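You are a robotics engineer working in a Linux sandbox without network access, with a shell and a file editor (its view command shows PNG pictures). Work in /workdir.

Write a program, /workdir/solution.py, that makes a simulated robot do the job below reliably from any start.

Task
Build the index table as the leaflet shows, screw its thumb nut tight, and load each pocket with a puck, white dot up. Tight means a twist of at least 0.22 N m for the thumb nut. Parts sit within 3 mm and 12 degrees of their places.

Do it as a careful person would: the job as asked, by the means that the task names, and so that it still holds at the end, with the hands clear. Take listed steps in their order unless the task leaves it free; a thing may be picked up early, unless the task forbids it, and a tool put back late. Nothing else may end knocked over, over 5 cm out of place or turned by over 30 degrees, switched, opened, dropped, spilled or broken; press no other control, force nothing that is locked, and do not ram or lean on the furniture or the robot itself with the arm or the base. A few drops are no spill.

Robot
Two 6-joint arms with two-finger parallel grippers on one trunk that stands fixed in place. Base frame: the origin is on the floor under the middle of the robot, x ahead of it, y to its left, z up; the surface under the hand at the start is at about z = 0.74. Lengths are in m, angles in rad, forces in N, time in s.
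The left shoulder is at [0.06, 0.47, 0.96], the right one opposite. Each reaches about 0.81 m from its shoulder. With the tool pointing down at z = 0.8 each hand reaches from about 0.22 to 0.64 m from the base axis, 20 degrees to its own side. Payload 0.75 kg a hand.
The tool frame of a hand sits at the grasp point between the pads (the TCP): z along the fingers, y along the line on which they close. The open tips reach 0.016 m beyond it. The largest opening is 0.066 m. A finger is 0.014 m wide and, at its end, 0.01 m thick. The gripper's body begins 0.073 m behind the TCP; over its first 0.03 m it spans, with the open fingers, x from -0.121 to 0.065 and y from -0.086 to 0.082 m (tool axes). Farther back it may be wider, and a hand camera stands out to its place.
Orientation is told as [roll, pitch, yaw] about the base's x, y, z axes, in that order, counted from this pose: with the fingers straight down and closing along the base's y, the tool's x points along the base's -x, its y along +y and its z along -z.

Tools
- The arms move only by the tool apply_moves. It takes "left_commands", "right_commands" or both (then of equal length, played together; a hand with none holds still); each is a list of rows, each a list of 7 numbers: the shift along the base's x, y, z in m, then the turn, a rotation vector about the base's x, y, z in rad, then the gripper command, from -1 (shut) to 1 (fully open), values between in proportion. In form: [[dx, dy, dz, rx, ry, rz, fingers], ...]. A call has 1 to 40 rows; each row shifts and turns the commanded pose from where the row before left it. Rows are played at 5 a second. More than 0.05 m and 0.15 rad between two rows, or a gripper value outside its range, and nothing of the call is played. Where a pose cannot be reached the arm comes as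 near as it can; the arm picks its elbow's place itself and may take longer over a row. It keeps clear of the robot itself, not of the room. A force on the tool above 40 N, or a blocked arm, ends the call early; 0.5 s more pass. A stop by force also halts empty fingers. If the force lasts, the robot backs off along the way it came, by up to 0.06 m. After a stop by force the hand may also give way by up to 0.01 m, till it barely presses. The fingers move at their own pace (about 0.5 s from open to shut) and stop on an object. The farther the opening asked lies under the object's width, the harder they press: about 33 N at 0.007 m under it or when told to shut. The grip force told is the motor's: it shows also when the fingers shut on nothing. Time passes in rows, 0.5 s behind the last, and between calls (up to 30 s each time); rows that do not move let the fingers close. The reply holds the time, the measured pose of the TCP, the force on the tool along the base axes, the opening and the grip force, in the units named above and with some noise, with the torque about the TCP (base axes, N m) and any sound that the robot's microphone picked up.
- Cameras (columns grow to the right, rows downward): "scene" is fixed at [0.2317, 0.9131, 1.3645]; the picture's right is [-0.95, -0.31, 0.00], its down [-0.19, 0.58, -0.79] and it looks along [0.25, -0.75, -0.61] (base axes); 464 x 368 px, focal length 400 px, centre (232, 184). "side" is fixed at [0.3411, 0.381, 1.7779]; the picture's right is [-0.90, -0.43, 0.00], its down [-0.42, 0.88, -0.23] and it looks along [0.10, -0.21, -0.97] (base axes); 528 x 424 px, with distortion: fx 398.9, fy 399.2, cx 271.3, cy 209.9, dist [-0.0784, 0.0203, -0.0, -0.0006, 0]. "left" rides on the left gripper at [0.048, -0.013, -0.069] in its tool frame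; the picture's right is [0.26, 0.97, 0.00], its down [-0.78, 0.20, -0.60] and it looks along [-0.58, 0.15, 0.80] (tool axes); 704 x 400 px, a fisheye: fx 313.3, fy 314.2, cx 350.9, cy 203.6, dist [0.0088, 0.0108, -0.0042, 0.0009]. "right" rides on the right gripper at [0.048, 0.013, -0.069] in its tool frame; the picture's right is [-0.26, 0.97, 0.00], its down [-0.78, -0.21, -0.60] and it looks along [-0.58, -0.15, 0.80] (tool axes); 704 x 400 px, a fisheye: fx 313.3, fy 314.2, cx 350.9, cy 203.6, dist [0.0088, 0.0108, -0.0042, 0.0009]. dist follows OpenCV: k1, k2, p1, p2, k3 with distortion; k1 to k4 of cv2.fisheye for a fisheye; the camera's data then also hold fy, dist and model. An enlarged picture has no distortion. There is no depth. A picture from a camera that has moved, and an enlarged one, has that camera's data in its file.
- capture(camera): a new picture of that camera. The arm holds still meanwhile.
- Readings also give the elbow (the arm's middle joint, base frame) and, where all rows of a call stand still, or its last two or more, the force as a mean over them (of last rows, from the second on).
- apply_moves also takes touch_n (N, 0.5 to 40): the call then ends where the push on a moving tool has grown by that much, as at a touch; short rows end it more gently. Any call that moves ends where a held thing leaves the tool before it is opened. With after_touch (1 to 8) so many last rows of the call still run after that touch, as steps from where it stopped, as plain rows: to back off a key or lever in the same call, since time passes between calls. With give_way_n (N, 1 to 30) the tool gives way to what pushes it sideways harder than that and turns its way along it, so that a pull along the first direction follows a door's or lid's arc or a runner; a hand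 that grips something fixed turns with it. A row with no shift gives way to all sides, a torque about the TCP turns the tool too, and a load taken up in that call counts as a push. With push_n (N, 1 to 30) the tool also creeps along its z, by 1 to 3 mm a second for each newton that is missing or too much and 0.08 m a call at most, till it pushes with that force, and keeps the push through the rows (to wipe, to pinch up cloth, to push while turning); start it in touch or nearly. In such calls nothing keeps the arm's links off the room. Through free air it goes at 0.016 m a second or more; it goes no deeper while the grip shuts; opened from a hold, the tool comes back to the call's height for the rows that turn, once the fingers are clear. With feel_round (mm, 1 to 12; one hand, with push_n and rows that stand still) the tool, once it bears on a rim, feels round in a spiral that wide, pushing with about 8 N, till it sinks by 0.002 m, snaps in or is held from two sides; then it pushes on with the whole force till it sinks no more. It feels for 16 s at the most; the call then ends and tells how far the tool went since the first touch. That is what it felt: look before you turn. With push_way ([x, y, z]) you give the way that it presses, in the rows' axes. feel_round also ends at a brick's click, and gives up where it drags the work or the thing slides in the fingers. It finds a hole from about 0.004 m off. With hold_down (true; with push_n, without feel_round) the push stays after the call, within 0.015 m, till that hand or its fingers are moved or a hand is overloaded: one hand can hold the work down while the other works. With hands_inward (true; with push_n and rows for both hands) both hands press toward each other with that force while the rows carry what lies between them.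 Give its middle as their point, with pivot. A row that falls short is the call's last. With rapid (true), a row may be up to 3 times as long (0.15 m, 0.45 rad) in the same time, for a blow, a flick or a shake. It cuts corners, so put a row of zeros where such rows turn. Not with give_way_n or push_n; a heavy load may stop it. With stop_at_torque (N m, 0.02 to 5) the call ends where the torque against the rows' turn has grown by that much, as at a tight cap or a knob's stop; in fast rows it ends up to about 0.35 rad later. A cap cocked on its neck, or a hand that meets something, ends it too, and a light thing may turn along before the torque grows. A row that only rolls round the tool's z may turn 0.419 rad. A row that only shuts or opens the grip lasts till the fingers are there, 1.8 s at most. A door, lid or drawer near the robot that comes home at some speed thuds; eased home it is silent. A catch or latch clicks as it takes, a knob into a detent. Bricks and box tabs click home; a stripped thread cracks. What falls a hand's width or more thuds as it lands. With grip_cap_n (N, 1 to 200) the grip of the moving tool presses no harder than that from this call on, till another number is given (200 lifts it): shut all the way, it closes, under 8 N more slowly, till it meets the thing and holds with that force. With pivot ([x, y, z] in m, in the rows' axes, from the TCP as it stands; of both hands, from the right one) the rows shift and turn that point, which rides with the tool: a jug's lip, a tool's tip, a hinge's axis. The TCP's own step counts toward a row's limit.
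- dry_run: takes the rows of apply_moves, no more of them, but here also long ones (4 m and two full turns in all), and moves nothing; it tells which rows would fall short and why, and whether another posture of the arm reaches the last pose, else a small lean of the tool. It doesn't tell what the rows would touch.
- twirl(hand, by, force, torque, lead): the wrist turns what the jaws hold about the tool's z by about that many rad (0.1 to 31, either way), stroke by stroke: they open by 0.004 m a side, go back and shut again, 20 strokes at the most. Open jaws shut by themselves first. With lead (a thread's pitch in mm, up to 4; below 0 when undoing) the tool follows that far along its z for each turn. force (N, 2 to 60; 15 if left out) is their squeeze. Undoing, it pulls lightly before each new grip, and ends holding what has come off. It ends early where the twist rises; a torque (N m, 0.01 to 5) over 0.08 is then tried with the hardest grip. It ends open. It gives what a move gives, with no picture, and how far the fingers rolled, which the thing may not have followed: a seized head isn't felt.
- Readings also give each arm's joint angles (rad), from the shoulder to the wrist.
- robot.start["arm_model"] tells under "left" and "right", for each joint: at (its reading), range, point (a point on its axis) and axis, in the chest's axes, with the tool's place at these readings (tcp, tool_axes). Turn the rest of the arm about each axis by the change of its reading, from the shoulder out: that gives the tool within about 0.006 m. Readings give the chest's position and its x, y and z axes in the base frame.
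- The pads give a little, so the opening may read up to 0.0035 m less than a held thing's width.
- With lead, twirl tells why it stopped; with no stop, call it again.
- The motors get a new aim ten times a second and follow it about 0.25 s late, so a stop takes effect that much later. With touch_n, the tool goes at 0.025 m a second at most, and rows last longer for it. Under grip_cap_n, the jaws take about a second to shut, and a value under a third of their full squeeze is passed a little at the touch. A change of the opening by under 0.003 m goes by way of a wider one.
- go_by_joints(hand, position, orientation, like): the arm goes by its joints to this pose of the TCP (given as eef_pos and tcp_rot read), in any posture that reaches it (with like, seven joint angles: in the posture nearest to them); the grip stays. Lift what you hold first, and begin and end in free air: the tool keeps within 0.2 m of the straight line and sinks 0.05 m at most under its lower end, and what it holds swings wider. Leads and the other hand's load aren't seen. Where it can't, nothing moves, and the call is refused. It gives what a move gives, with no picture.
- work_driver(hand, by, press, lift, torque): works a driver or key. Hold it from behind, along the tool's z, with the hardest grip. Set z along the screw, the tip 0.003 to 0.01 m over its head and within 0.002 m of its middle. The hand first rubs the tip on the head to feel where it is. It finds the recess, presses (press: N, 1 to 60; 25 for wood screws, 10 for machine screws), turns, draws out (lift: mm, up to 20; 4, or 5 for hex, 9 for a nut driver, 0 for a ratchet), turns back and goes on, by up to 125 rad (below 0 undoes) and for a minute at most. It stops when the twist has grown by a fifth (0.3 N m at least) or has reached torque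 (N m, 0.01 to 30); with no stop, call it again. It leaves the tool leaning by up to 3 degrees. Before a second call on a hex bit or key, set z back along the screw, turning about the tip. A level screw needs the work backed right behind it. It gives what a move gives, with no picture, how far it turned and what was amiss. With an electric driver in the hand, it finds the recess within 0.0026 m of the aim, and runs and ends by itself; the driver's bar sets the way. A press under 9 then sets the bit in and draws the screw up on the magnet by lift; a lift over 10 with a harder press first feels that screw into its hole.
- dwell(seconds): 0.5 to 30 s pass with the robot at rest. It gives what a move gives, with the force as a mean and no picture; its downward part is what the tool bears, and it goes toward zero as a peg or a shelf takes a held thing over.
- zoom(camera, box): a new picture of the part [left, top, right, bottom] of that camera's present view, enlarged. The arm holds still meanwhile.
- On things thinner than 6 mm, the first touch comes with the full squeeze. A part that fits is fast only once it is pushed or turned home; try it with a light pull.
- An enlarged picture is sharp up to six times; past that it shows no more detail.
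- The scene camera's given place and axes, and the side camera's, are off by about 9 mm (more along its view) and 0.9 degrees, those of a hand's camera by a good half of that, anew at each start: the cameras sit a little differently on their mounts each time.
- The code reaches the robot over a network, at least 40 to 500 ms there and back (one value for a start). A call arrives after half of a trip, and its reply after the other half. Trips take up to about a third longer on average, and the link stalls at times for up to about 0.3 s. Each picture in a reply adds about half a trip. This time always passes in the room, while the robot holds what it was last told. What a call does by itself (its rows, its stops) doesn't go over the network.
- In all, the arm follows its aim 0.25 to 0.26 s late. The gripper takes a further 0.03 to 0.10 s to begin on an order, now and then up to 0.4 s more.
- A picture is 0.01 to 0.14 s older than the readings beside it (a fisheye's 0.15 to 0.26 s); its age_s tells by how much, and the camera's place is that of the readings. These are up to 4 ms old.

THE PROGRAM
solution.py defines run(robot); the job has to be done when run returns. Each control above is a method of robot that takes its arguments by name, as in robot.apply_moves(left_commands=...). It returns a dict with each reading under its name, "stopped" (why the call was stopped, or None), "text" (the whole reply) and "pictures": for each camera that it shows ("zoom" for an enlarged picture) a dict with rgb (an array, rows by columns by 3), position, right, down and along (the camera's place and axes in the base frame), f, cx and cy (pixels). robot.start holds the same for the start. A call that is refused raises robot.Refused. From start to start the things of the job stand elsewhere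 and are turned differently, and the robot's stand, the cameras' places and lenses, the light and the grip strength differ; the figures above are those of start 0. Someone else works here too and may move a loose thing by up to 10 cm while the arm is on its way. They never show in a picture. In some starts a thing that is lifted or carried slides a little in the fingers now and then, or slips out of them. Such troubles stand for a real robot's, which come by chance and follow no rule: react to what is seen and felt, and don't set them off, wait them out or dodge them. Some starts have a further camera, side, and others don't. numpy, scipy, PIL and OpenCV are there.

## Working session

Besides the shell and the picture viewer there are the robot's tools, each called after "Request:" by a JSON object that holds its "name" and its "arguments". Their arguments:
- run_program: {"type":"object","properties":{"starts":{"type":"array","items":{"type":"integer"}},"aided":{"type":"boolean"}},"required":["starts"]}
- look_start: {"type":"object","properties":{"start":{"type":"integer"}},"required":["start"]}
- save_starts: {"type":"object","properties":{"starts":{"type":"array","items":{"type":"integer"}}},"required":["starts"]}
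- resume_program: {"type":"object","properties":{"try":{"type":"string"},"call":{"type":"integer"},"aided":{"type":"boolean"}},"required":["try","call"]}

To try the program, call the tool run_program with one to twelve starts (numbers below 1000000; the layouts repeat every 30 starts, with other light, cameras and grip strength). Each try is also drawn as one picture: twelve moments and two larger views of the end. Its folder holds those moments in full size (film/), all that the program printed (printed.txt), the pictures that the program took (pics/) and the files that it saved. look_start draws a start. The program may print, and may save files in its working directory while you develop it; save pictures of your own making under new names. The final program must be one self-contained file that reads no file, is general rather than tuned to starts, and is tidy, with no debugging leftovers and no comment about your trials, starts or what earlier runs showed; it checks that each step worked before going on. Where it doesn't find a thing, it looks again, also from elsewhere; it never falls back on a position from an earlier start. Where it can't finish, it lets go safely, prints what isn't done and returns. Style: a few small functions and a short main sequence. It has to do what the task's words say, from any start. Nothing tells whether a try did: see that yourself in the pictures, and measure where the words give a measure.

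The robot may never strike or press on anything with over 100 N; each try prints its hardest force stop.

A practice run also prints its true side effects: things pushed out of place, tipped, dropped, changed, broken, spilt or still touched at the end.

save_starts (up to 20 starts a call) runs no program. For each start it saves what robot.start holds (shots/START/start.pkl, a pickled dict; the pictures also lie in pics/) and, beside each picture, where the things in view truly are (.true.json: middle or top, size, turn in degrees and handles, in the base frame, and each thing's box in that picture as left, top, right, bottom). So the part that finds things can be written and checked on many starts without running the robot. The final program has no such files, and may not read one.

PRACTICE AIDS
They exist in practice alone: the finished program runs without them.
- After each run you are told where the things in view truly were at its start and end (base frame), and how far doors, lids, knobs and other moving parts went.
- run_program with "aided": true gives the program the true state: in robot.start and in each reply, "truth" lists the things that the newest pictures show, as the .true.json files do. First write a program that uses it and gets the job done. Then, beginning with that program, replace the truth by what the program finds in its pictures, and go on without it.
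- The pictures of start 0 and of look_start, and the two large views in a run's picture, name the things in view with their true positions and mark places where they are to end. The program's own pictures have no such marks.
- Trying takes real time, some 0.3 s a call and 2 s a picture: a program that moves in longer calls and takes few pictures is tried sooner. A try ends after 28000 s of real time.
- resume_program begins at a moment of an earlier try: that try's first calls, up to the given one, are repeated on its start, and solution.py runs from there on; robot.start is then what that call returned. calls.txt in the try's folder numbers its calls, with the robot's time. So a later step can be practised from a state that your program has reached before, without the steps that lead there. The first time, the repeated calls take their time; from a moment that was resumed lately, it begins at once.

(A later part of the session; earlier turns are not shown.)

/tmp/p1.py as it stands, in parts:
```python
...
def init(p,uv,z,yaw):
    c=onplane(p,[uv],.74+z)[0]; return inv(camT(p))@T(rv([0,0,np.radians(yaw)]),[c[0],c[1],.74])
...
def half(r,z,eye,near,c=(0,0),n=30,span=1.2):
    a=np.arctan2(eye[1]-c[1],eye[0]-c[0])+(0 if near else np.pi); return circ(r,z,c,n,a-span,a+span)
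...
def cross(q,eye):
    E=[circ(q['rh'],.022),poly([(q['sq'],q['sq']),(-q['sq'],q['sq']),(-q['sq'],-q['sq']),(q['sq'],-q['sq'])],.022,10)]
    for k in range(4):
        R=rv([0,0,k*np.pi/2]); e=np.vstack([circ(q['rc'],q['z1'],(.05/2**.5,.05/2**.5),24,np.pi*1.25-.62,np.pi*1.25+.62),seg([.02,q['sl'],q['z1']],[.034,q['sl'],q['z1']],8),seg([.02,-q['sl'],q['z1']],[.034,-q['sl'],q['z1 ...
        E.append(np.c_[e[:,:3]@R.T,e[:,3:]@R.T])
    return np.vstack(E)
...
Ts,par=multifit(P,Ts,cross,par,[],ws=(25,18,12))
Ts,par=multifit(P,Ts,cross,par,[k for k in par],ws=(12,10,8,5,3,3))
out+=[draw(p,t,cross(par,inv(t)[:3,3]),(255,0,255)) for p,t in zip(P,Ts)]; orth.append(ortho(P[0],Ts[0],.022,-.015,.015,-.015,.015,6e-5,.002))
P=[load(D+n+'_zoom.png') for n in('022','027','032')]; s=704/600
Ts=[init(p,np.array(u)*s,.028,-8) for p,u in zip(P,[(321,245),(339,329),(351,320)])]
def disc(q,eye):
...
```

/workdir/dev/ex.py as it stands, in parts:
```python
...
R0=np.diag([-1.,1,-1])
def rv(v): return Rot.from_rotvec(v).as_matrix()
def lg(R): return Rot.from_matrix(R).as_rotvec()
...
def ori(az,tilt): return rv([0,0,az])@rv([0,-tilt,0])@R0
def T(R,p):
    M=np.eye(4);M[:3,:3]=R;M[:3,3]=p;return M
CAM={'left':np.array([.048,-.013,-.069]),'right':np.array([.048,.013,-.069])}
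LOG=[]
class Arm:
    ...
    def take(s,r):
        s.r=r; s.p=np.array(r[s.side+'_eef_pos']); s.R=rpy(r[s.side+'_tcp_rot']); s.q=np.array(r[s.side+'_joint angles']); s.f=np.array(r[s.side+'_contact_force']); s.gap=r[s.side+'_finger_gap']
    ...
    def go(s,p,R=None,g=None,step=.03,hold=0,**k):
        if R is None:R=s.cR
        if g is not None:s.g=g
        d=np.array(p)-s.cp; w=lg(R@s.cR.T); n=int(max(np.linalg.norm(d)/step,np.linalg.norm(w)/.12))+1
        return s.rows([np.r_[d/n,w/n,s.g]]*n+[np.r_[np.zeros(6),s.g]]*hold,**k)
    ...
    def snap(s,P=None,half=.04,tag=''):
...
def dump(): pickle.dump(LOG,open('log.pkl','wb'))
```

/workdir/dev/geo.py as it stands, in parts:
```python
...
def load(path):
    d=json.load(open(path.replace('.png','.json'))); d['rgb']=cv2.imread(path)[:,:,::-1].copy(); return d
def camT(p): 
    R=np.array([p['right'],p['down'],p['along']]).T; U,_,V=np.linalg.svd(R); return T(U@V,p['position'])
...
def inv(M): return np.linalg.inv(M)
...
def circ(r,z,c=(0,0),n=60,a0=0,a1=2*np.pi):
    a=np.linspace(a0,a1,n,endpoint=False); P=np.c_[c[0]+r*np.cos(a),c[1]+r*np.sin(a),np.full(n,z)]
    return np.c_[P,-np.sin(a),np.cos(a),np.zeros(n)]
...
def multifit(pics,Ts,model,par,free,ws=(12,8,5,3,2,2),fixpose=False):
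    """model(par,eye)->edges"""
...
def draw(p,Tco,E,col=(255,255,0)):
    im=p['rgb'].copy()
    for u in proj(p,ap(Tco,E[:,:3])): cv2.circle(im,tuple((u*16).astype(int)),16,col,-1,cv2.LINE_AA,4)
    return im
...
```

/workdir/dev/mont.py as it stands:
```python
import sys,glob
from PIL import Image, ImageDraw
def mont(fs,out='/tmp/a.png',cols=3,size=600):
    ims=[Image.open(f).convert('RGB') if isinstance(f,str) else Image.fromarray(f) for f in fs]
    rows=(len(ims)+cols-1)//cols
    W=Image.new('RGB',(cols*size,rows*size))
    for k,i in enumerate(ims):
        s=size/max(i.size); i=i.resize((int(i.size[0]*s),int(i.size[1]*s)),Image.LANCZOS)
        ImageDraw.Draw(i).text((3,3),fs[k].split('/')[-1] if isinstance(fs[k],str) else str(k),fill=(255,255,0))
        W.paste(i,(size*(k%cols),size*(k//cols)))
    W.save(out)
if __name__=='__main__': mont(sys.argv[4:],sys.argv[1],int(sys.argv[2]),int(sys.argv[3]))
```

View /tmp/a.png

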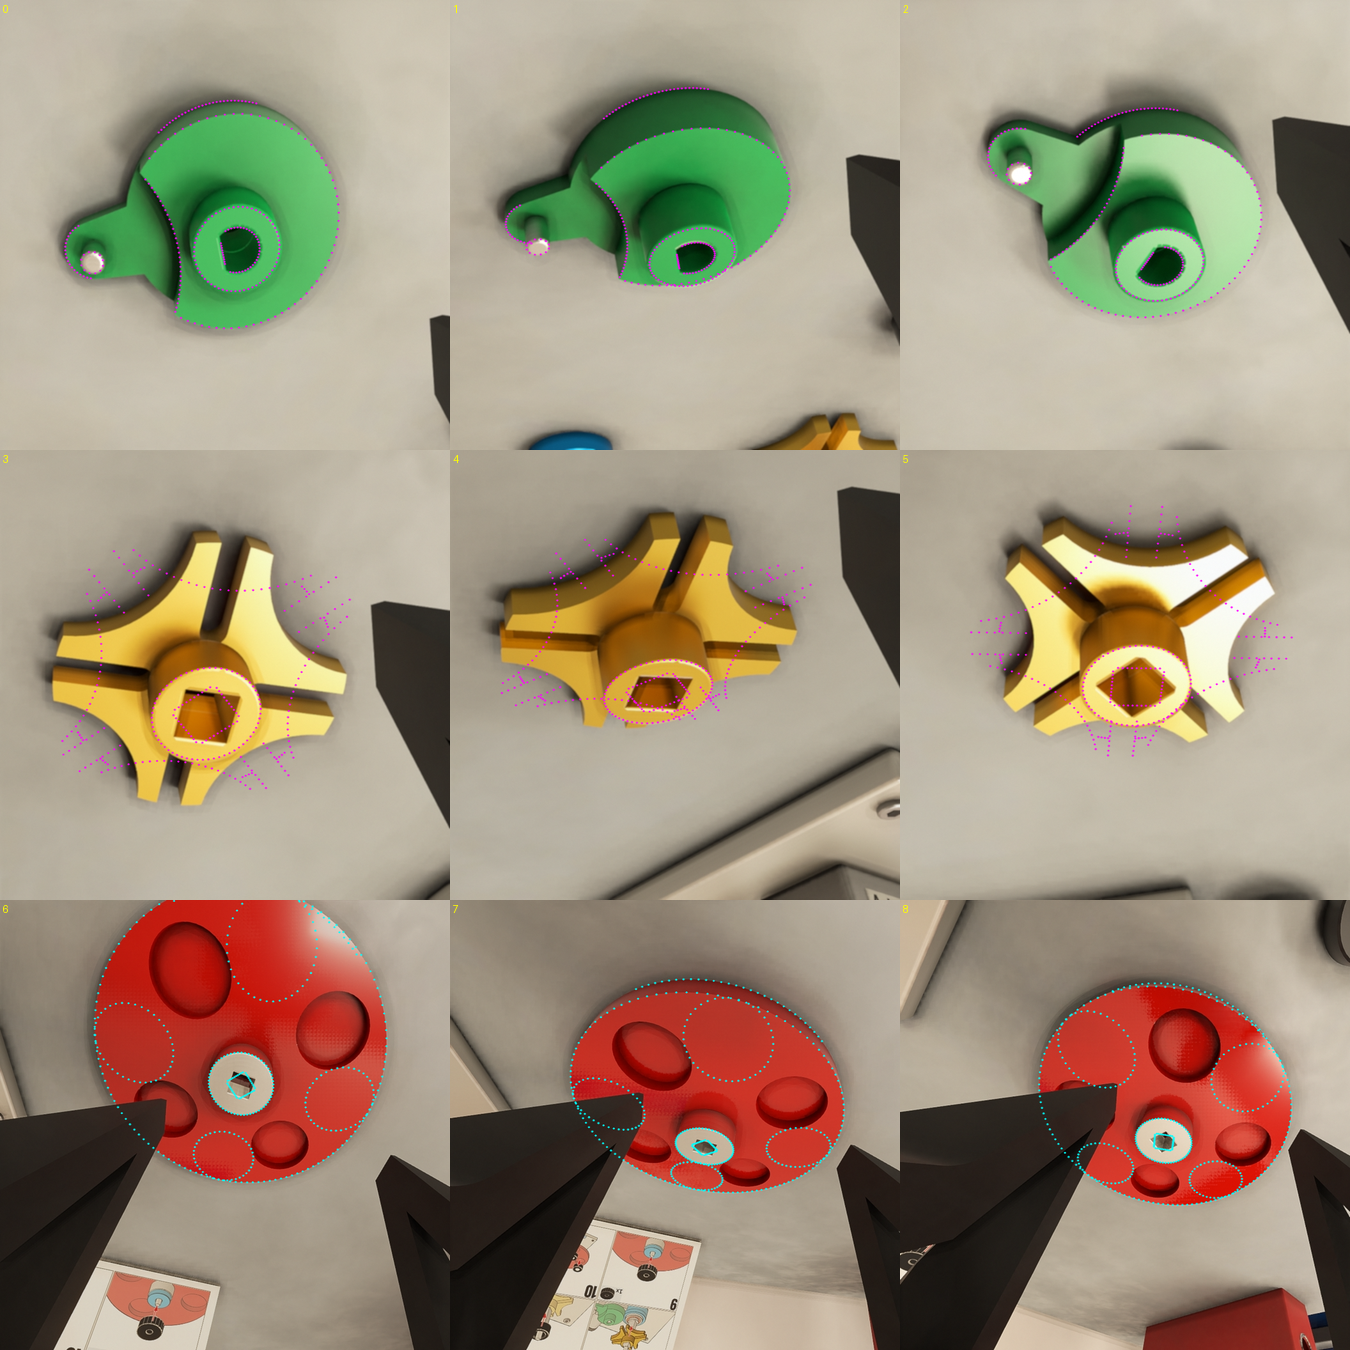

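```bash
cd /workdir; sed -i 's/-153+45/-153/; s/.028,-8)/.028,37)/' /tmp/p1.py; sed -i "s/Ts,par=multifit(P,Ts,cross,par,\[k for k in par\]/Ts,par=multifit(P,Ts,cross,par,[k for k in par if k!='R']/" /tmp/p1.py
cat >> /tmp/p1.py <<'E'
out=out[3:5]+out[6:8]; s=704/400
for name,ids,uvs,R,H,ri in (('puck',('037','042'),[(245,206),(259,231)],.0187,.019,.009),('nut',('051','056'),[(240,208),(258,231)],.018,.02,.0045),('sleeve',('069','074'),[(165,218),(167,218)],.014,.016,.009),('washer',('112','117'),[(178,203),(180,194)],.017,.008,.0052)):
    P=[load(D+n+'_zoom.png') for n in ids]; Ts=[init(p,np.array(u)*s,H,0) for p,u in zip(P,uvs)]
    def m(q,eye): return np.vstack([half(q['R'],q['zt'],eye,False,span=1.5),half(q['R'],q['zb'],eye,True,span=1.1),circ(q['ri'],H),half(q['rt'],H,eye,True,span=1.1)])
    par=dict(R=R,zt=H-.0007,zb=.0007,ri=ri,rt=R-.0007)
    Ts,par=multifit(P,Ts,m,par,[],ws=(25,18,12))
    Ts,par=multifit(P,Ts,m,par,['zt','zb','ri','rt'],ws=(8,5,3,3))
    out+=[draw(p,t,m(par,inv(t)[:3,3]),(255,0,255)) for p,t in zip(P,Ts)]
mont(out,cols=4,size=400)
E
python3 /tmp/p1.py | sed 's/np.float64//g' | awk 'NR%2==0'
```

```text
med res 0.22923011553262784 {'R': 25.5, 'z1': (13.44), 'rh': (9.69), 'rc': (35.84), 'cc': (49.36), 'ra': (7.27), 'z0': (4.97), 'px': (34.99), 'rp': (2.76), 'zp': (12.94), 'rd': (5.17), 'fl': (3.21)}
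med res 0.12308153295212128 {'rh': (12.49), 'sq': (6.27), 'rc': (26.65), 'z1': (8.05), 'sl': (3.24), 'R': 35.4}
med res 0.09825163139752097 {'R': 83.5, 'z1': (12.06), 'rh': (17.97), 'sq': (8.84), 'rp': (20.12), 'pc': (55.7)}
med res 0.21005053709991656 {'R': 18.7, 'zt': (17.05), 'zb': (1.62), 'ri': (8.77), 'rt': (17.54)}
med res 0.2978917635378402 {'R': 18.0, 'zt': (20.76), 'zb': (1.53), 'ri': (4.54), 'rt': (18.62)}
med res 0.2798738350755269 {'R': 14.0, 'zt': (16.54), 'zb': (1.13), 'ri': (8.92), 'rt': (13.34)}
med res 0.22694082947090055 {'R': 17.0, 'zt': (7.34), 'zb': (-0.05), 'ri': (5.39), 'rt': (17.31)}
```

View /tmp/a.png

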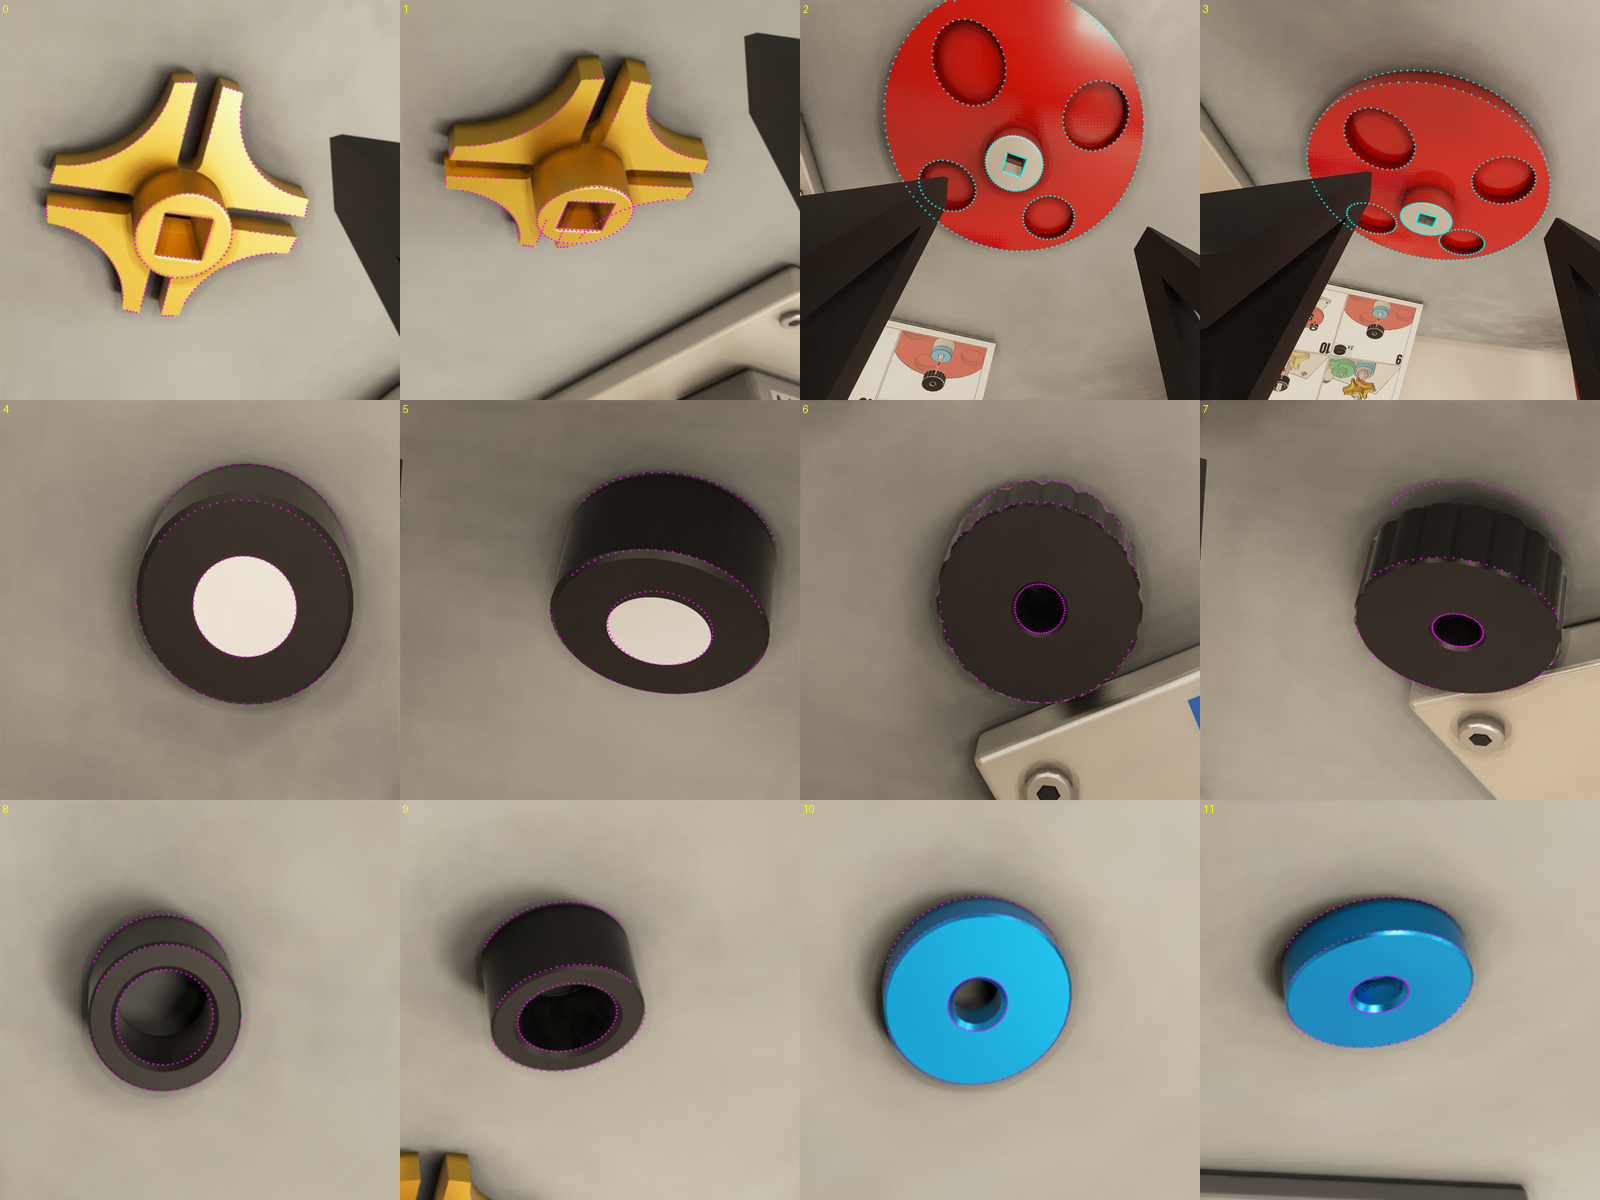

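View /tmp/b.png

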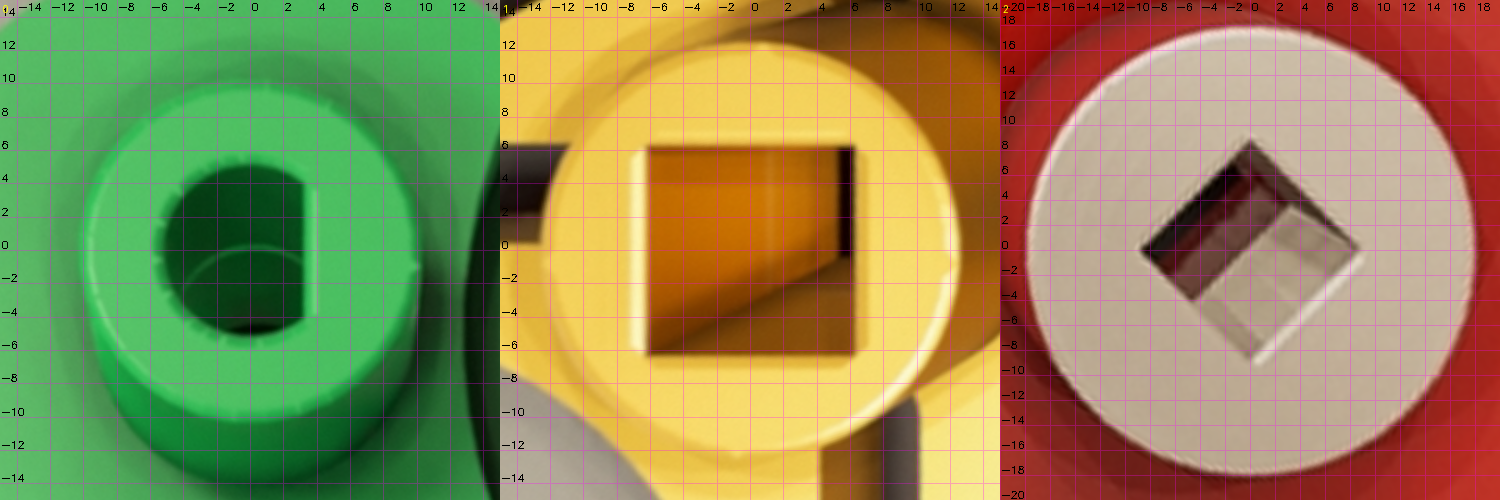

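```bash
cd /workdir; cat >> dev/ex.py <<'E'
class Kin:
    def __init__(s,m,chest=(0,0,.96)):
        k=[0,1,3,4,5,6]; s.q0=np.array(m['at'])[k]; s.pt=np.array(m['point'])[k]+chest; a=np.array(m['axis'])[k]; s.ax=a/np.linalg.norm(a,axis=1,keepdims=True); s.rng=np.array(m['range'])[k]
        U,_,V=np.linalg.svd(np.array(m['tool_axes']).T); s.M=T(U@V,np.array(m['tcp'])+chest)
    def fk(s,q,jac=False):
        A=np.eye(4); P=[];W=[]
        for d,p,a in zip(q-s.q0,s.pt,s.ax):
            P.append(A[:3,:3]@p+A[:3,3]); W.append(A[:3,:3]@a); R=rv(a*d); A=A@T(R,p-R@p)
        M=A@s.M
        if jac: W=np.array(W); return M,np.vstack([np.cross(W,M[:3,3]-P).T,W.T]),np.array(P),W
        return M
    def ik(s,G,q):
        q=q.copy()
        for _ in range(30):
            M,J,_,_=s.fk(q,True); e=np.r_[G[:3,3]-M[:3,3],lg(G[:3,:3]@M[:3,:3].T)]
            if abs(e).max()<1e-6: break
            d=np.linalg.solve(J.T@J+1e-6*np.eye(6),J.T@e); q+=d*min(1,.4/abs(d).max())
        return q,abs(e).max()<1e-4 and (q>s.rng[:,0]+.03).all() and (q<s.rng[:,1]-.03).all()
E
cat > /tmp/k1.py <<'E'
import sys; sys.path.insert(0,'/workdir/dev')
from geo import *
S=pickle.load(open('shots/0/start.pkl','rb')); L=pickle.load(open('runs/005_start0/log.pkl','rb'))
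for side in('left','right'):
    K=Kin(S['arm_model'][side]); print(K.fk(np.zeros(6),True))
    for e in [e for e in L if e['kind']=='pic' and e['side']==side][:8]:
        q=e['q'][[0,1,3,4,5,6]]; M=K.fk(q); qi,ok=K.ik(T(e['R'],e['p']),q); qc,_=K.ik(T(e['cR'],e['cp']),q)
        print((M[:3,3]-e['p'])*1e3,(qi-q)*1e3,'cmd-q',np.round((qc-qi)*1e3,1))
    e=[e for e in L if e['kind']=='pic' and e['side']==side]
    for x in e[:3]: print(inv(T(x['R'],x['p']))@camT(x['pic']))
E
python3 /tmp/k1.py; python3 dev/mont.py /tmp/a.png 3 600 runs/005_start0/pics/1[56]*left.png
```

```text
(array([[ 1.    ,  0.0007, -0.0006,  0.1197],
       [-0.0007,  1.    , -0.    ,  0.47  ],
       [ 0.0006,  0.    ,  1.    ,  1.7597],
       [ 0.    ,  0.    ,  0.    ,  1.    ]]), array([[-0.    ,  0.7997,  0.4997,  0.    ,  0.1997, -0.    ],
       [-0.0597,  0.    ,  0.    ,  0.    ,  0.    ,  0.    ],
       [-0.    , -0.0597, -0.    , -0.    , -0.    ,  0.    ],
       [ 0.    , -0.    , -0.    , -0.0001, -0.0001, -0.0003],
       [ 0.    ,  1.    ,  1.    , -0.    ,  1.    ,  0.0001],
       [-1.    ,  0.    ,  0.    , -1.    , -0.    , -1.    ]]), array([[0.06  , 0.47  , 0.912 ],
       [0.06  , 0.47  , 0.96  ],
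       [0.1196, 0.47  , 1.26  ],
       [0.1197, 0.47  , 1.4599],
       [0.1196, 0.47  , 1.56  ],
       [0.1196, 0.47  , 1.6647]]), array([[ 0.    ,  0.    , -1.    ],
       [-0.    ,  1.    ,  0.    ],
       [-0.    ,  1.    ,  0.    ],
       [-0.0001, -0.    , -1.    ],
       [-0.0001,  1.    , -0.    ],
       [-0.0003,  0.0001, -1.    ]]))
[-0.3261  0.2331  0.4117] [ 0.1949  1.59   -1.4796 -0.2023 -0.568  -1.4829] cmd-q [  5.7   8.3 -23.9 -15.8   6.2   0.5]
[-0.3261  0.2331  0.4117] [ 0.1949  1.59   -1.4796 -0.2023 -0.568  -1.4829] cmd-q [  5.7   8.3 -23.9 -15.8   6.2   0.5]
[-0.5532 -0.3475  0.2911] [-1.1747  1.653  -1.5825 -0.0892  0.4208  0.0062] cmd-q [  6.3  10.5   1.1 -27.8 -14.7  30.2]
[-0.5532 -0.3475  0.2911] [-1.1747  1.653  -1.5825 -0.0892  0.4208  0.0062] cmd-q [  6.3  10.5   1.1 -27.8 -14.7  30.2]
[-0.0505 -0.4621  0.2832] [-0.8935  1.1882 -1.1046  0.1746  2.1954 -0.3039] cmd-q [  4.9  13.9 -21.6  -1.6  13.3   8.4]
[-0.0505 -0.4621  0.2832] [-0.8935  1.1882 -1.1046  0.1746  2.1954 -0.3039] cmd-q [  4.9  13.9 -21.6  -1.6  13.3   8.4]
[ 0.0555 -0.5418  0.3563] [-0.7175  0.558   0.2901 -1.0108 -0.2789  0.0921] cmd-q [  4.8   7.   -1.5 -15.   -5.9   5.6]
[-0.0539  0.4506  0.0241] [ 1.1822  0.4902 -0.9247 -0.7191  1.1669  1.6889] cmd-q [  5.7  12.8  -5.2 -37.7 -10.9  33.5]
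[[ 0.2562 -0.7767 -0.5754  0.0476]
 [ 0.9666  0.2052  0.1533 -0.0117]
 [-0.0009 -0.5955  0.8034 -0.0701]
 [ 0.      0.      0.      1.    ]]
[[ 0.2562 -0.7767 -0.5755  0.0475]
 [ 0.9666  0.2053  0.1532 -0.0117]
 [-0.0009 -0.5955  0.8033 -0.0701]
 [ 0.      0.      0.      1.    ]]
[[ 0.2555 -0.7762 -0.5764  0.0474]
 [ 0.9668  0.2053  0.1522 -0.0119]
 [ 0.0002 -0.5962  0.8029 -0.07  ]
 [ 0.      0.      0.      1.    ]]
(array([[ 1.    , -0.0007, -0.0009,  0.1195],
       [ 0.0007,  1.    ,  0.0001, -0.47  ],
       [ 0.0009, -0.0001,  1.    ,  1.7598],
       [ 0.    ,  0.    ,  0.    ,  1.    ]]), array([[-0.    ,  0.7998,  0.4998, -0.0001,  0.1997, -0.0001],
       [ 0.0595,  0.    ,  0.    ,  0.    , -0.    , -0.    ],
       [ 0.    , -0.0595,  0.    , -0.    ,  0.    , -0.    ],
       [ 0.    , -0.    , -0.    , -0.    ,  0.0001, -0.    ],
       [ 0.    ,  1.    ,  1.    ,  0.    ,  1.    ,  0.0001],
       [ 1.    ,  0.    , -0.    ,  1.    ,  0.    ,  1.    ]]), array([[ 0.06  , -0.47  ,  0.9119],
       [ 0.06  , -0.47  ,  0.96  ],
       [ 0.1195, -0.47  ,  1.26  ],
       [ 0.1195, -0.47  ,  1.46  ],
       [ 0.1195, -0.47  ,  1.56  ],
       [ 0.1195, -0.47  ,  1.6647]]), array([[ 0.    ,  0.    ,  1.    ],
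       [-0.    ,  1.    ,  0.    ],
       [-0.    ,  1.    , -0.    ],
       [-0.    ,  0.    ,  1.    ],
       [ 0.0001,  1.    ,  0.    ],
       [-0.    ,  0.0001,  1.    ]]))
[ 0.1815 -0.2601  0.2801] [ 0.2584  0.682  -0.2644  0.87   -0.3906 -1.7987] cmd-q [  1.3  10.6   0.4 -19.9  -6.5   7.4]
[0.1357 0.3375 0.7466] [-0.0506  1.4273  0.1027 -0.784   0.6353  0.5136] cmd-q [  3.7  16.5   2.5 -40.2 -17.5  38.4]
[-0.7093 -0.0457 -0.4122] [-1.0458 -0.2774 -0.9838  0.2536 -0.8025 -0.9494] cmd-q [  7.4  -4.8  29.  -30.9 -40.9  20.7]
[-0.0979  0.548   0.4282] [-0.411  -0.0138  1.6016 -1.6108 -1.183  -0.8165] cmd-q [  3.6   9.   16.2 -21.4 -24.1  24.1]
[-0.5723 -0.2929 -0.7965] [-0.7411 -0.8976 -2.1436  0.9538  1.9911 -3.3222] cmd-q [ 11.1  21.    8.3 -65.  -27.4  71.3]
[-0.2888  0.0444 -0.5191] [-1.1832 -0.2222 -1.6793  1.6863  2.2823 -2.3499] cmd-q [  6.5   6.   21.3 -28.4 -39.4  24.1]
[ 0.2465 -0.2619  0.2804] [ 0.198   2.0017 -2.9558  1.2228  1.8967  0.2174] cmd-q [ 27.7  -2.6   3.  -25.2 -22.8 108.8]
[-0.0991  0.4816  0.7917] [-0.6199  1.3152  0.2719 -0.6047  0.0528 -0.9442] cmd-q [  24.6   88.4 -145.3  -46.5   54.9  143.6]
[[-0.2562 -0.7765 -0.5756  0.0479]
 [ 0.9666 -0.2065 -0.1517  0.0127]
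 [-0.0011 -0.5953  0.8035 -0.0696]
 [ 0.      0.      0.      1.    ]]
[[-0.2567 -0.7761 -0.576   0.048 ]
 [ 0.9665 -0.2072 -0.1516  0.0122]
 [-0.0017 -0.5956  0.8033 -0.0699]
 [ 0.      0.      0.      1.    ]]
[[-0.2565 -0.7761 -0.576   0.0482]
 [ 0.9665 -0.2076 -0.1508  0.0129]
 [-0.0025 -0.5954  0.8034 -0.0695]
 [ 0.      0.      0.      1.    ]]
```

View /tmp/a.png

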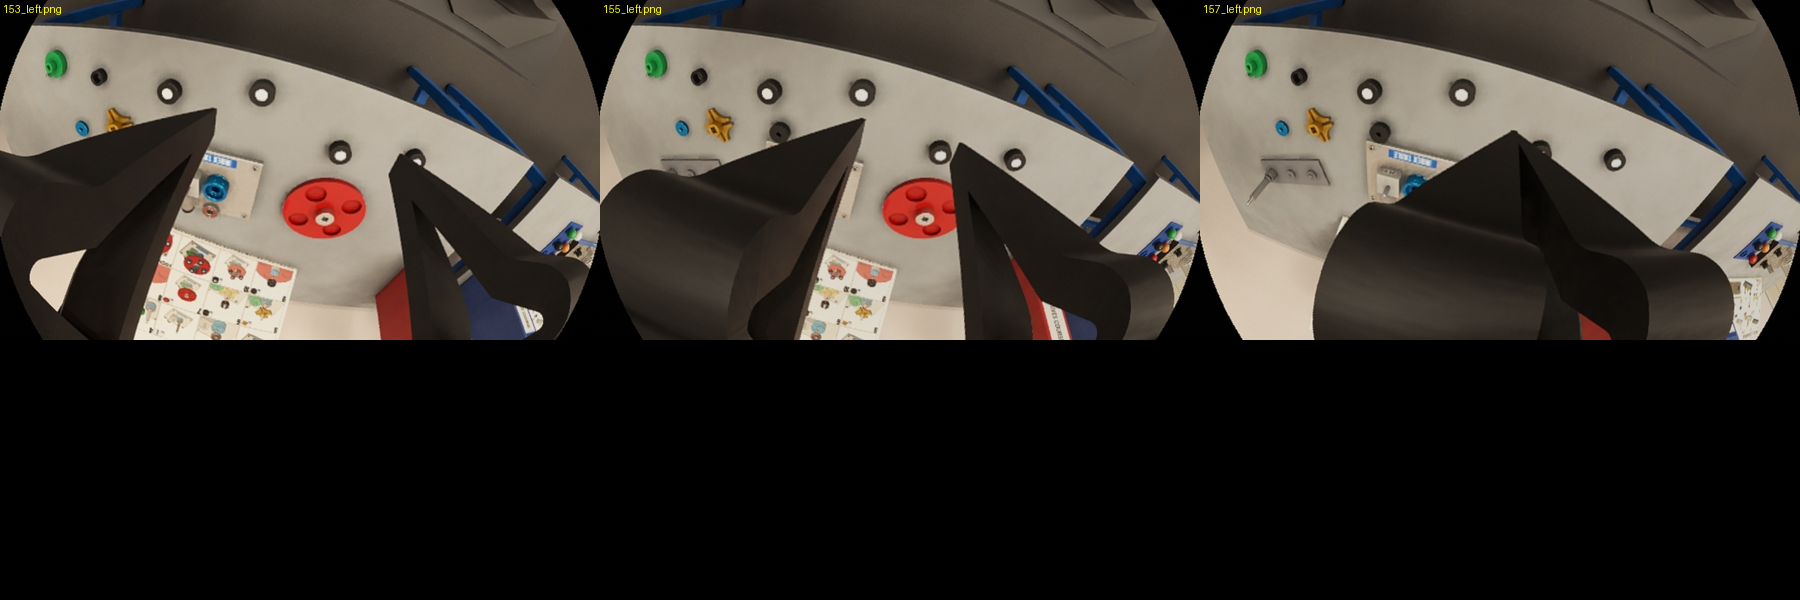

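```bash
cd /workdir; cat > solution.py <<'E'
import sys; sys.path.insert(0,'/workdir/dev')
from ex import *
def run(robot):
    L,R=Arm(robot,'left'),Arm(robot,'right'); rng=np.random.default_rng(1)
    tr={t['name']:np.array(t['centre']) for t in robot.start['truth']}
    B=np.array([.563,.21,.76])
    def gbj(a,p,Rr):
        r=robot.go_by_joints(hand=a.side,position=list(map(float,p)),orientation=list(map(float,Rot.from_matrix(Rr@R0.T).as_euler('xyz')))); a.take(r); a.cp=np.array(p,float); a.cR=Rr
        print('gbj',p,a.p,lg(a.R@Rr.T),a.f,r['time_s'])
        LOG.append(dict(kind='move',side=a.side,cp=a.cp.copy(),cR=a.cR.copy(),r={k:v for k,v in r.items() if k not in('pictures',)}))
    try:
      gbj(R,[.3,-.3,1.0],ori(0,0))
      for a,n in ((L,40),(R,14)):
        K=Kin(robot.start['arm_model'][a.side])
        gbj(a,[.42,.25 if a is L else -.1,.95],ori(0,0)); a.go(a.cp,hold=1); print(a.p)
        k=0
        while k<n:
            az=a.az(B)+rng.uniform(-.9,.9); tilt=rng.uniform(0,.6 if a is L else .8)*(k%3>0 or a is R); d=rng.uniform(.2,.3 if a is L else .4); view=tilt+rng.uniform(.15,.5)
            az2=az+rng.uniform(-.3,.3); u=np.array([np.cos(az2),np.sin(az2),0]); c=B-u*d*np.sin(view)+[0,0,d*np.cos(view)]
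            Rr=ori(az,tilt); p=c-Rr@CAM[a.side]
            q,ok=K.ik(T(Rr,p),a.q[[0,1,3,4,5,6]])
            if not ok or q[2]<.35 or p[2]<.87 or abs(q[4])<.4: continue
            k+=1; a.go(p,Rr,hold=1); a.snap(B,.15,'base')
        a.go([.3,.4 if a is L else -.3,1.0],ori(0,0))
      for a in (L,R):
        for g in (1,.5,0,-.5,-1): a.go(a.cp,g=g,hold=3); a.snap(a.p,.06,'fing')
    finally: dump()
E
```

```text
(no output)
```

Request:
{"name": "run_program", "arguments": {"starts": [0,30], "aided": true}}

```text
start 0: the program ran to its end; ended at 176 s after 135 calls; force stops 0; side effects: none; picture: runs/006_start0/film.png
truly, at the start (base frame, m): ball bearing middle [0.63, 0.207, 0.757], turned 118.0 degrees; spindle middle [0.649, -0.161, 0.803], turned -74.0 degrees; geneva cross middle [0.483, 0.003, 0.751], turned -153.0 degrees; drive crank middle [0.382, -0.15, 0.753], turned -48.0 degrees; spacer sleeve middle [0.388, -0.03, 0.748], turned -159.0 degrees; index disc middle [0.568, 0.432, 0.754], turned -8.0 degrees; clamp washer middle [0.512, -0.097, 0.744], turned -175.0 degrees; work puck middle [0.395, 0.541, 0.749], turned -167.0 degrees; work puck middle [0.423, 0.407, 0.749], turned -80.0 degrees; work puck middle [0.357, 0.261, 0.749], turned 29.0 degrees; work puck middle [0.39, 0.115, 0.749], turned -15.0 degrees; thumb nut middle [0.46, 0.138, 0.75], turned -76.0 degrees; peg board middle [0.63, -0.096, 0.754], turned -74.0 degrees
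truly, at the end (base frame, m): ball bearing middle [0.63, 0.207, 0.757], turned 118.0 degrees; spindle middle [0.649, -0.161, 0.803], turned -74.0 degrees; geneva cross middle [0.483, 0.003, 0.751], turned -153.0 degrees; drive crank middle [0.382, -0.15, 0.753], turned -48.0 degrees; spacer sleeve middle [0.388, -0.03, 0.748], turned -159.0 degrees; index disc middle [0.568, 0.432, 0.754], turned -8.0 degrees; clamp washer middle [0.512, -0.097, 0.744], turned -175.0 degrees; work puck middle [0.395, 0.541, 0.749], turned -167.0 degrees; work puck middle [0.423, 0.407, 0.749], turned -80.0 degrees; work puck middle [0.357, 0.261, 0.749], turned 29.0 degrees; work puck middle [0.39, 0.115, 0.749], turned -15.0 degrees; thumb nut middle [0.46, 0.138, 0.75], turned -76.0 degrees
gbj [0.3, -0.3, 1.0] [ 0.2996 -0.2981  0.9948] [-0.012   0.019  -0.0019] [3.5 3.5 1.4] 1.8
gbj [0.42, 0.25, 0.95] [0.419  0.2501 0.9472] [0.009 0.009 0.002] [ 1.4 -0.2  1.1] 3.2
[0.4187 0.2504 0.9466]
gbj [0.42, -0.1, 0.95] [ 0.4181 -0.1051  0.9402] [-0.017   0.023   0.0002] [-6.7 -8.6 -2.2] 111.6
[ 0.4183 -0.1049  0.9403]

start 30: the program ran to its end; ended at 146 s after 135 calls; force stops 0; side effects: none; picture: runs/006_start30/film.png
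truly, at the start (base frame, m): ball bearing middle [0.63, 0.207, 0.757], turned 118.0 degrees; spindle middle [0.649, -0.161, 0.803], turned -74.0 degrees; geneva cross middle [0.483, 0.003, 0.751], turned -152.0 degrees; drive crank middle [0.382, -0.15, 0.753], turned -48.0 degrees; spacer sleeve middle [0.388, -0.03, 0.748], turned -159.0 degrees; index disc middle [0.568, 0.432, 0.754], turned -8.0 degrees; clamp washer middle [0.512, -0.097, 0.744], turned -175.0 degrees; work puck middle [0.395, 0.541, 0.749], turned -167.0 degrees; work puck middle [0.423, 0.407, 0.749], turned -80.0 degrees; work puck middle [0.357, 0.261, 0.749], turned 29.0 degrees; work puck middle [0.39, 0.115, 0.749], turned -15.0 degrees; thumb nut middle [0.46, 0.138, 0.75], turned -76.0 degrees; peg board middle [0.63, -0.095, 0.754], turned -74.0 degrees
truly, at the end (base frame, m): ball bearing middle [0.63, 0.207, 0.757], turned 118.0 degrees; spindle middle [0.649, -0.161, 0.803], turned -74.0 degrees; geneva cross middle [0.483, 0.003, 0.751], turned -152.0 degrees; drive crank middle [0.382, -0.15, 0.753], turned -48.0 degrees; spacer sleeve middle [0.388, -0.03, 0.748], turned -159.0 degrees; index disc middle [0.568, 0.432, 0.754], turned -8.0 degrees; clamp washer middle [0.512, -0.097, 0.744], turned -175.0 degrees; work puck middle [0.395, 0.541, 0.749], turned -167.0 degrees; work puck middle [0.423, 0.407, 0.749], turned -80.0 degrees; work puck middle [0.357, 0.261, 0.749], turned 29.0 degrees; work puck middle [0.39, 0.115, 0.749], turned -15.0 degrees; thumb nut middle [0.46, 0.138, 0.75], turned -76.0 degrees
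gbj [0.3, -0.3, 1.0] [ 0.2993 -0.2984  0.9942] [-0.012   0.016   0.0021] [3.3 4.5 1.9] 1.8
gbj [0.42, 0.25, 0.95] [0.4188 0.2502 0.9471] [0.01  0.009 0.004] [ 0.3 -0.3  2.9] 2.9
[0.4188 0.25   0.9463]
gbj [0.42, -0.1, 0.95] [ 0.4181 -0.1053  0.9403] [-0.019   0.019   0.0042] [-5.4 -7.4 -1.9] 93.1
[ 0.4183 -0.105   0.9405]
```

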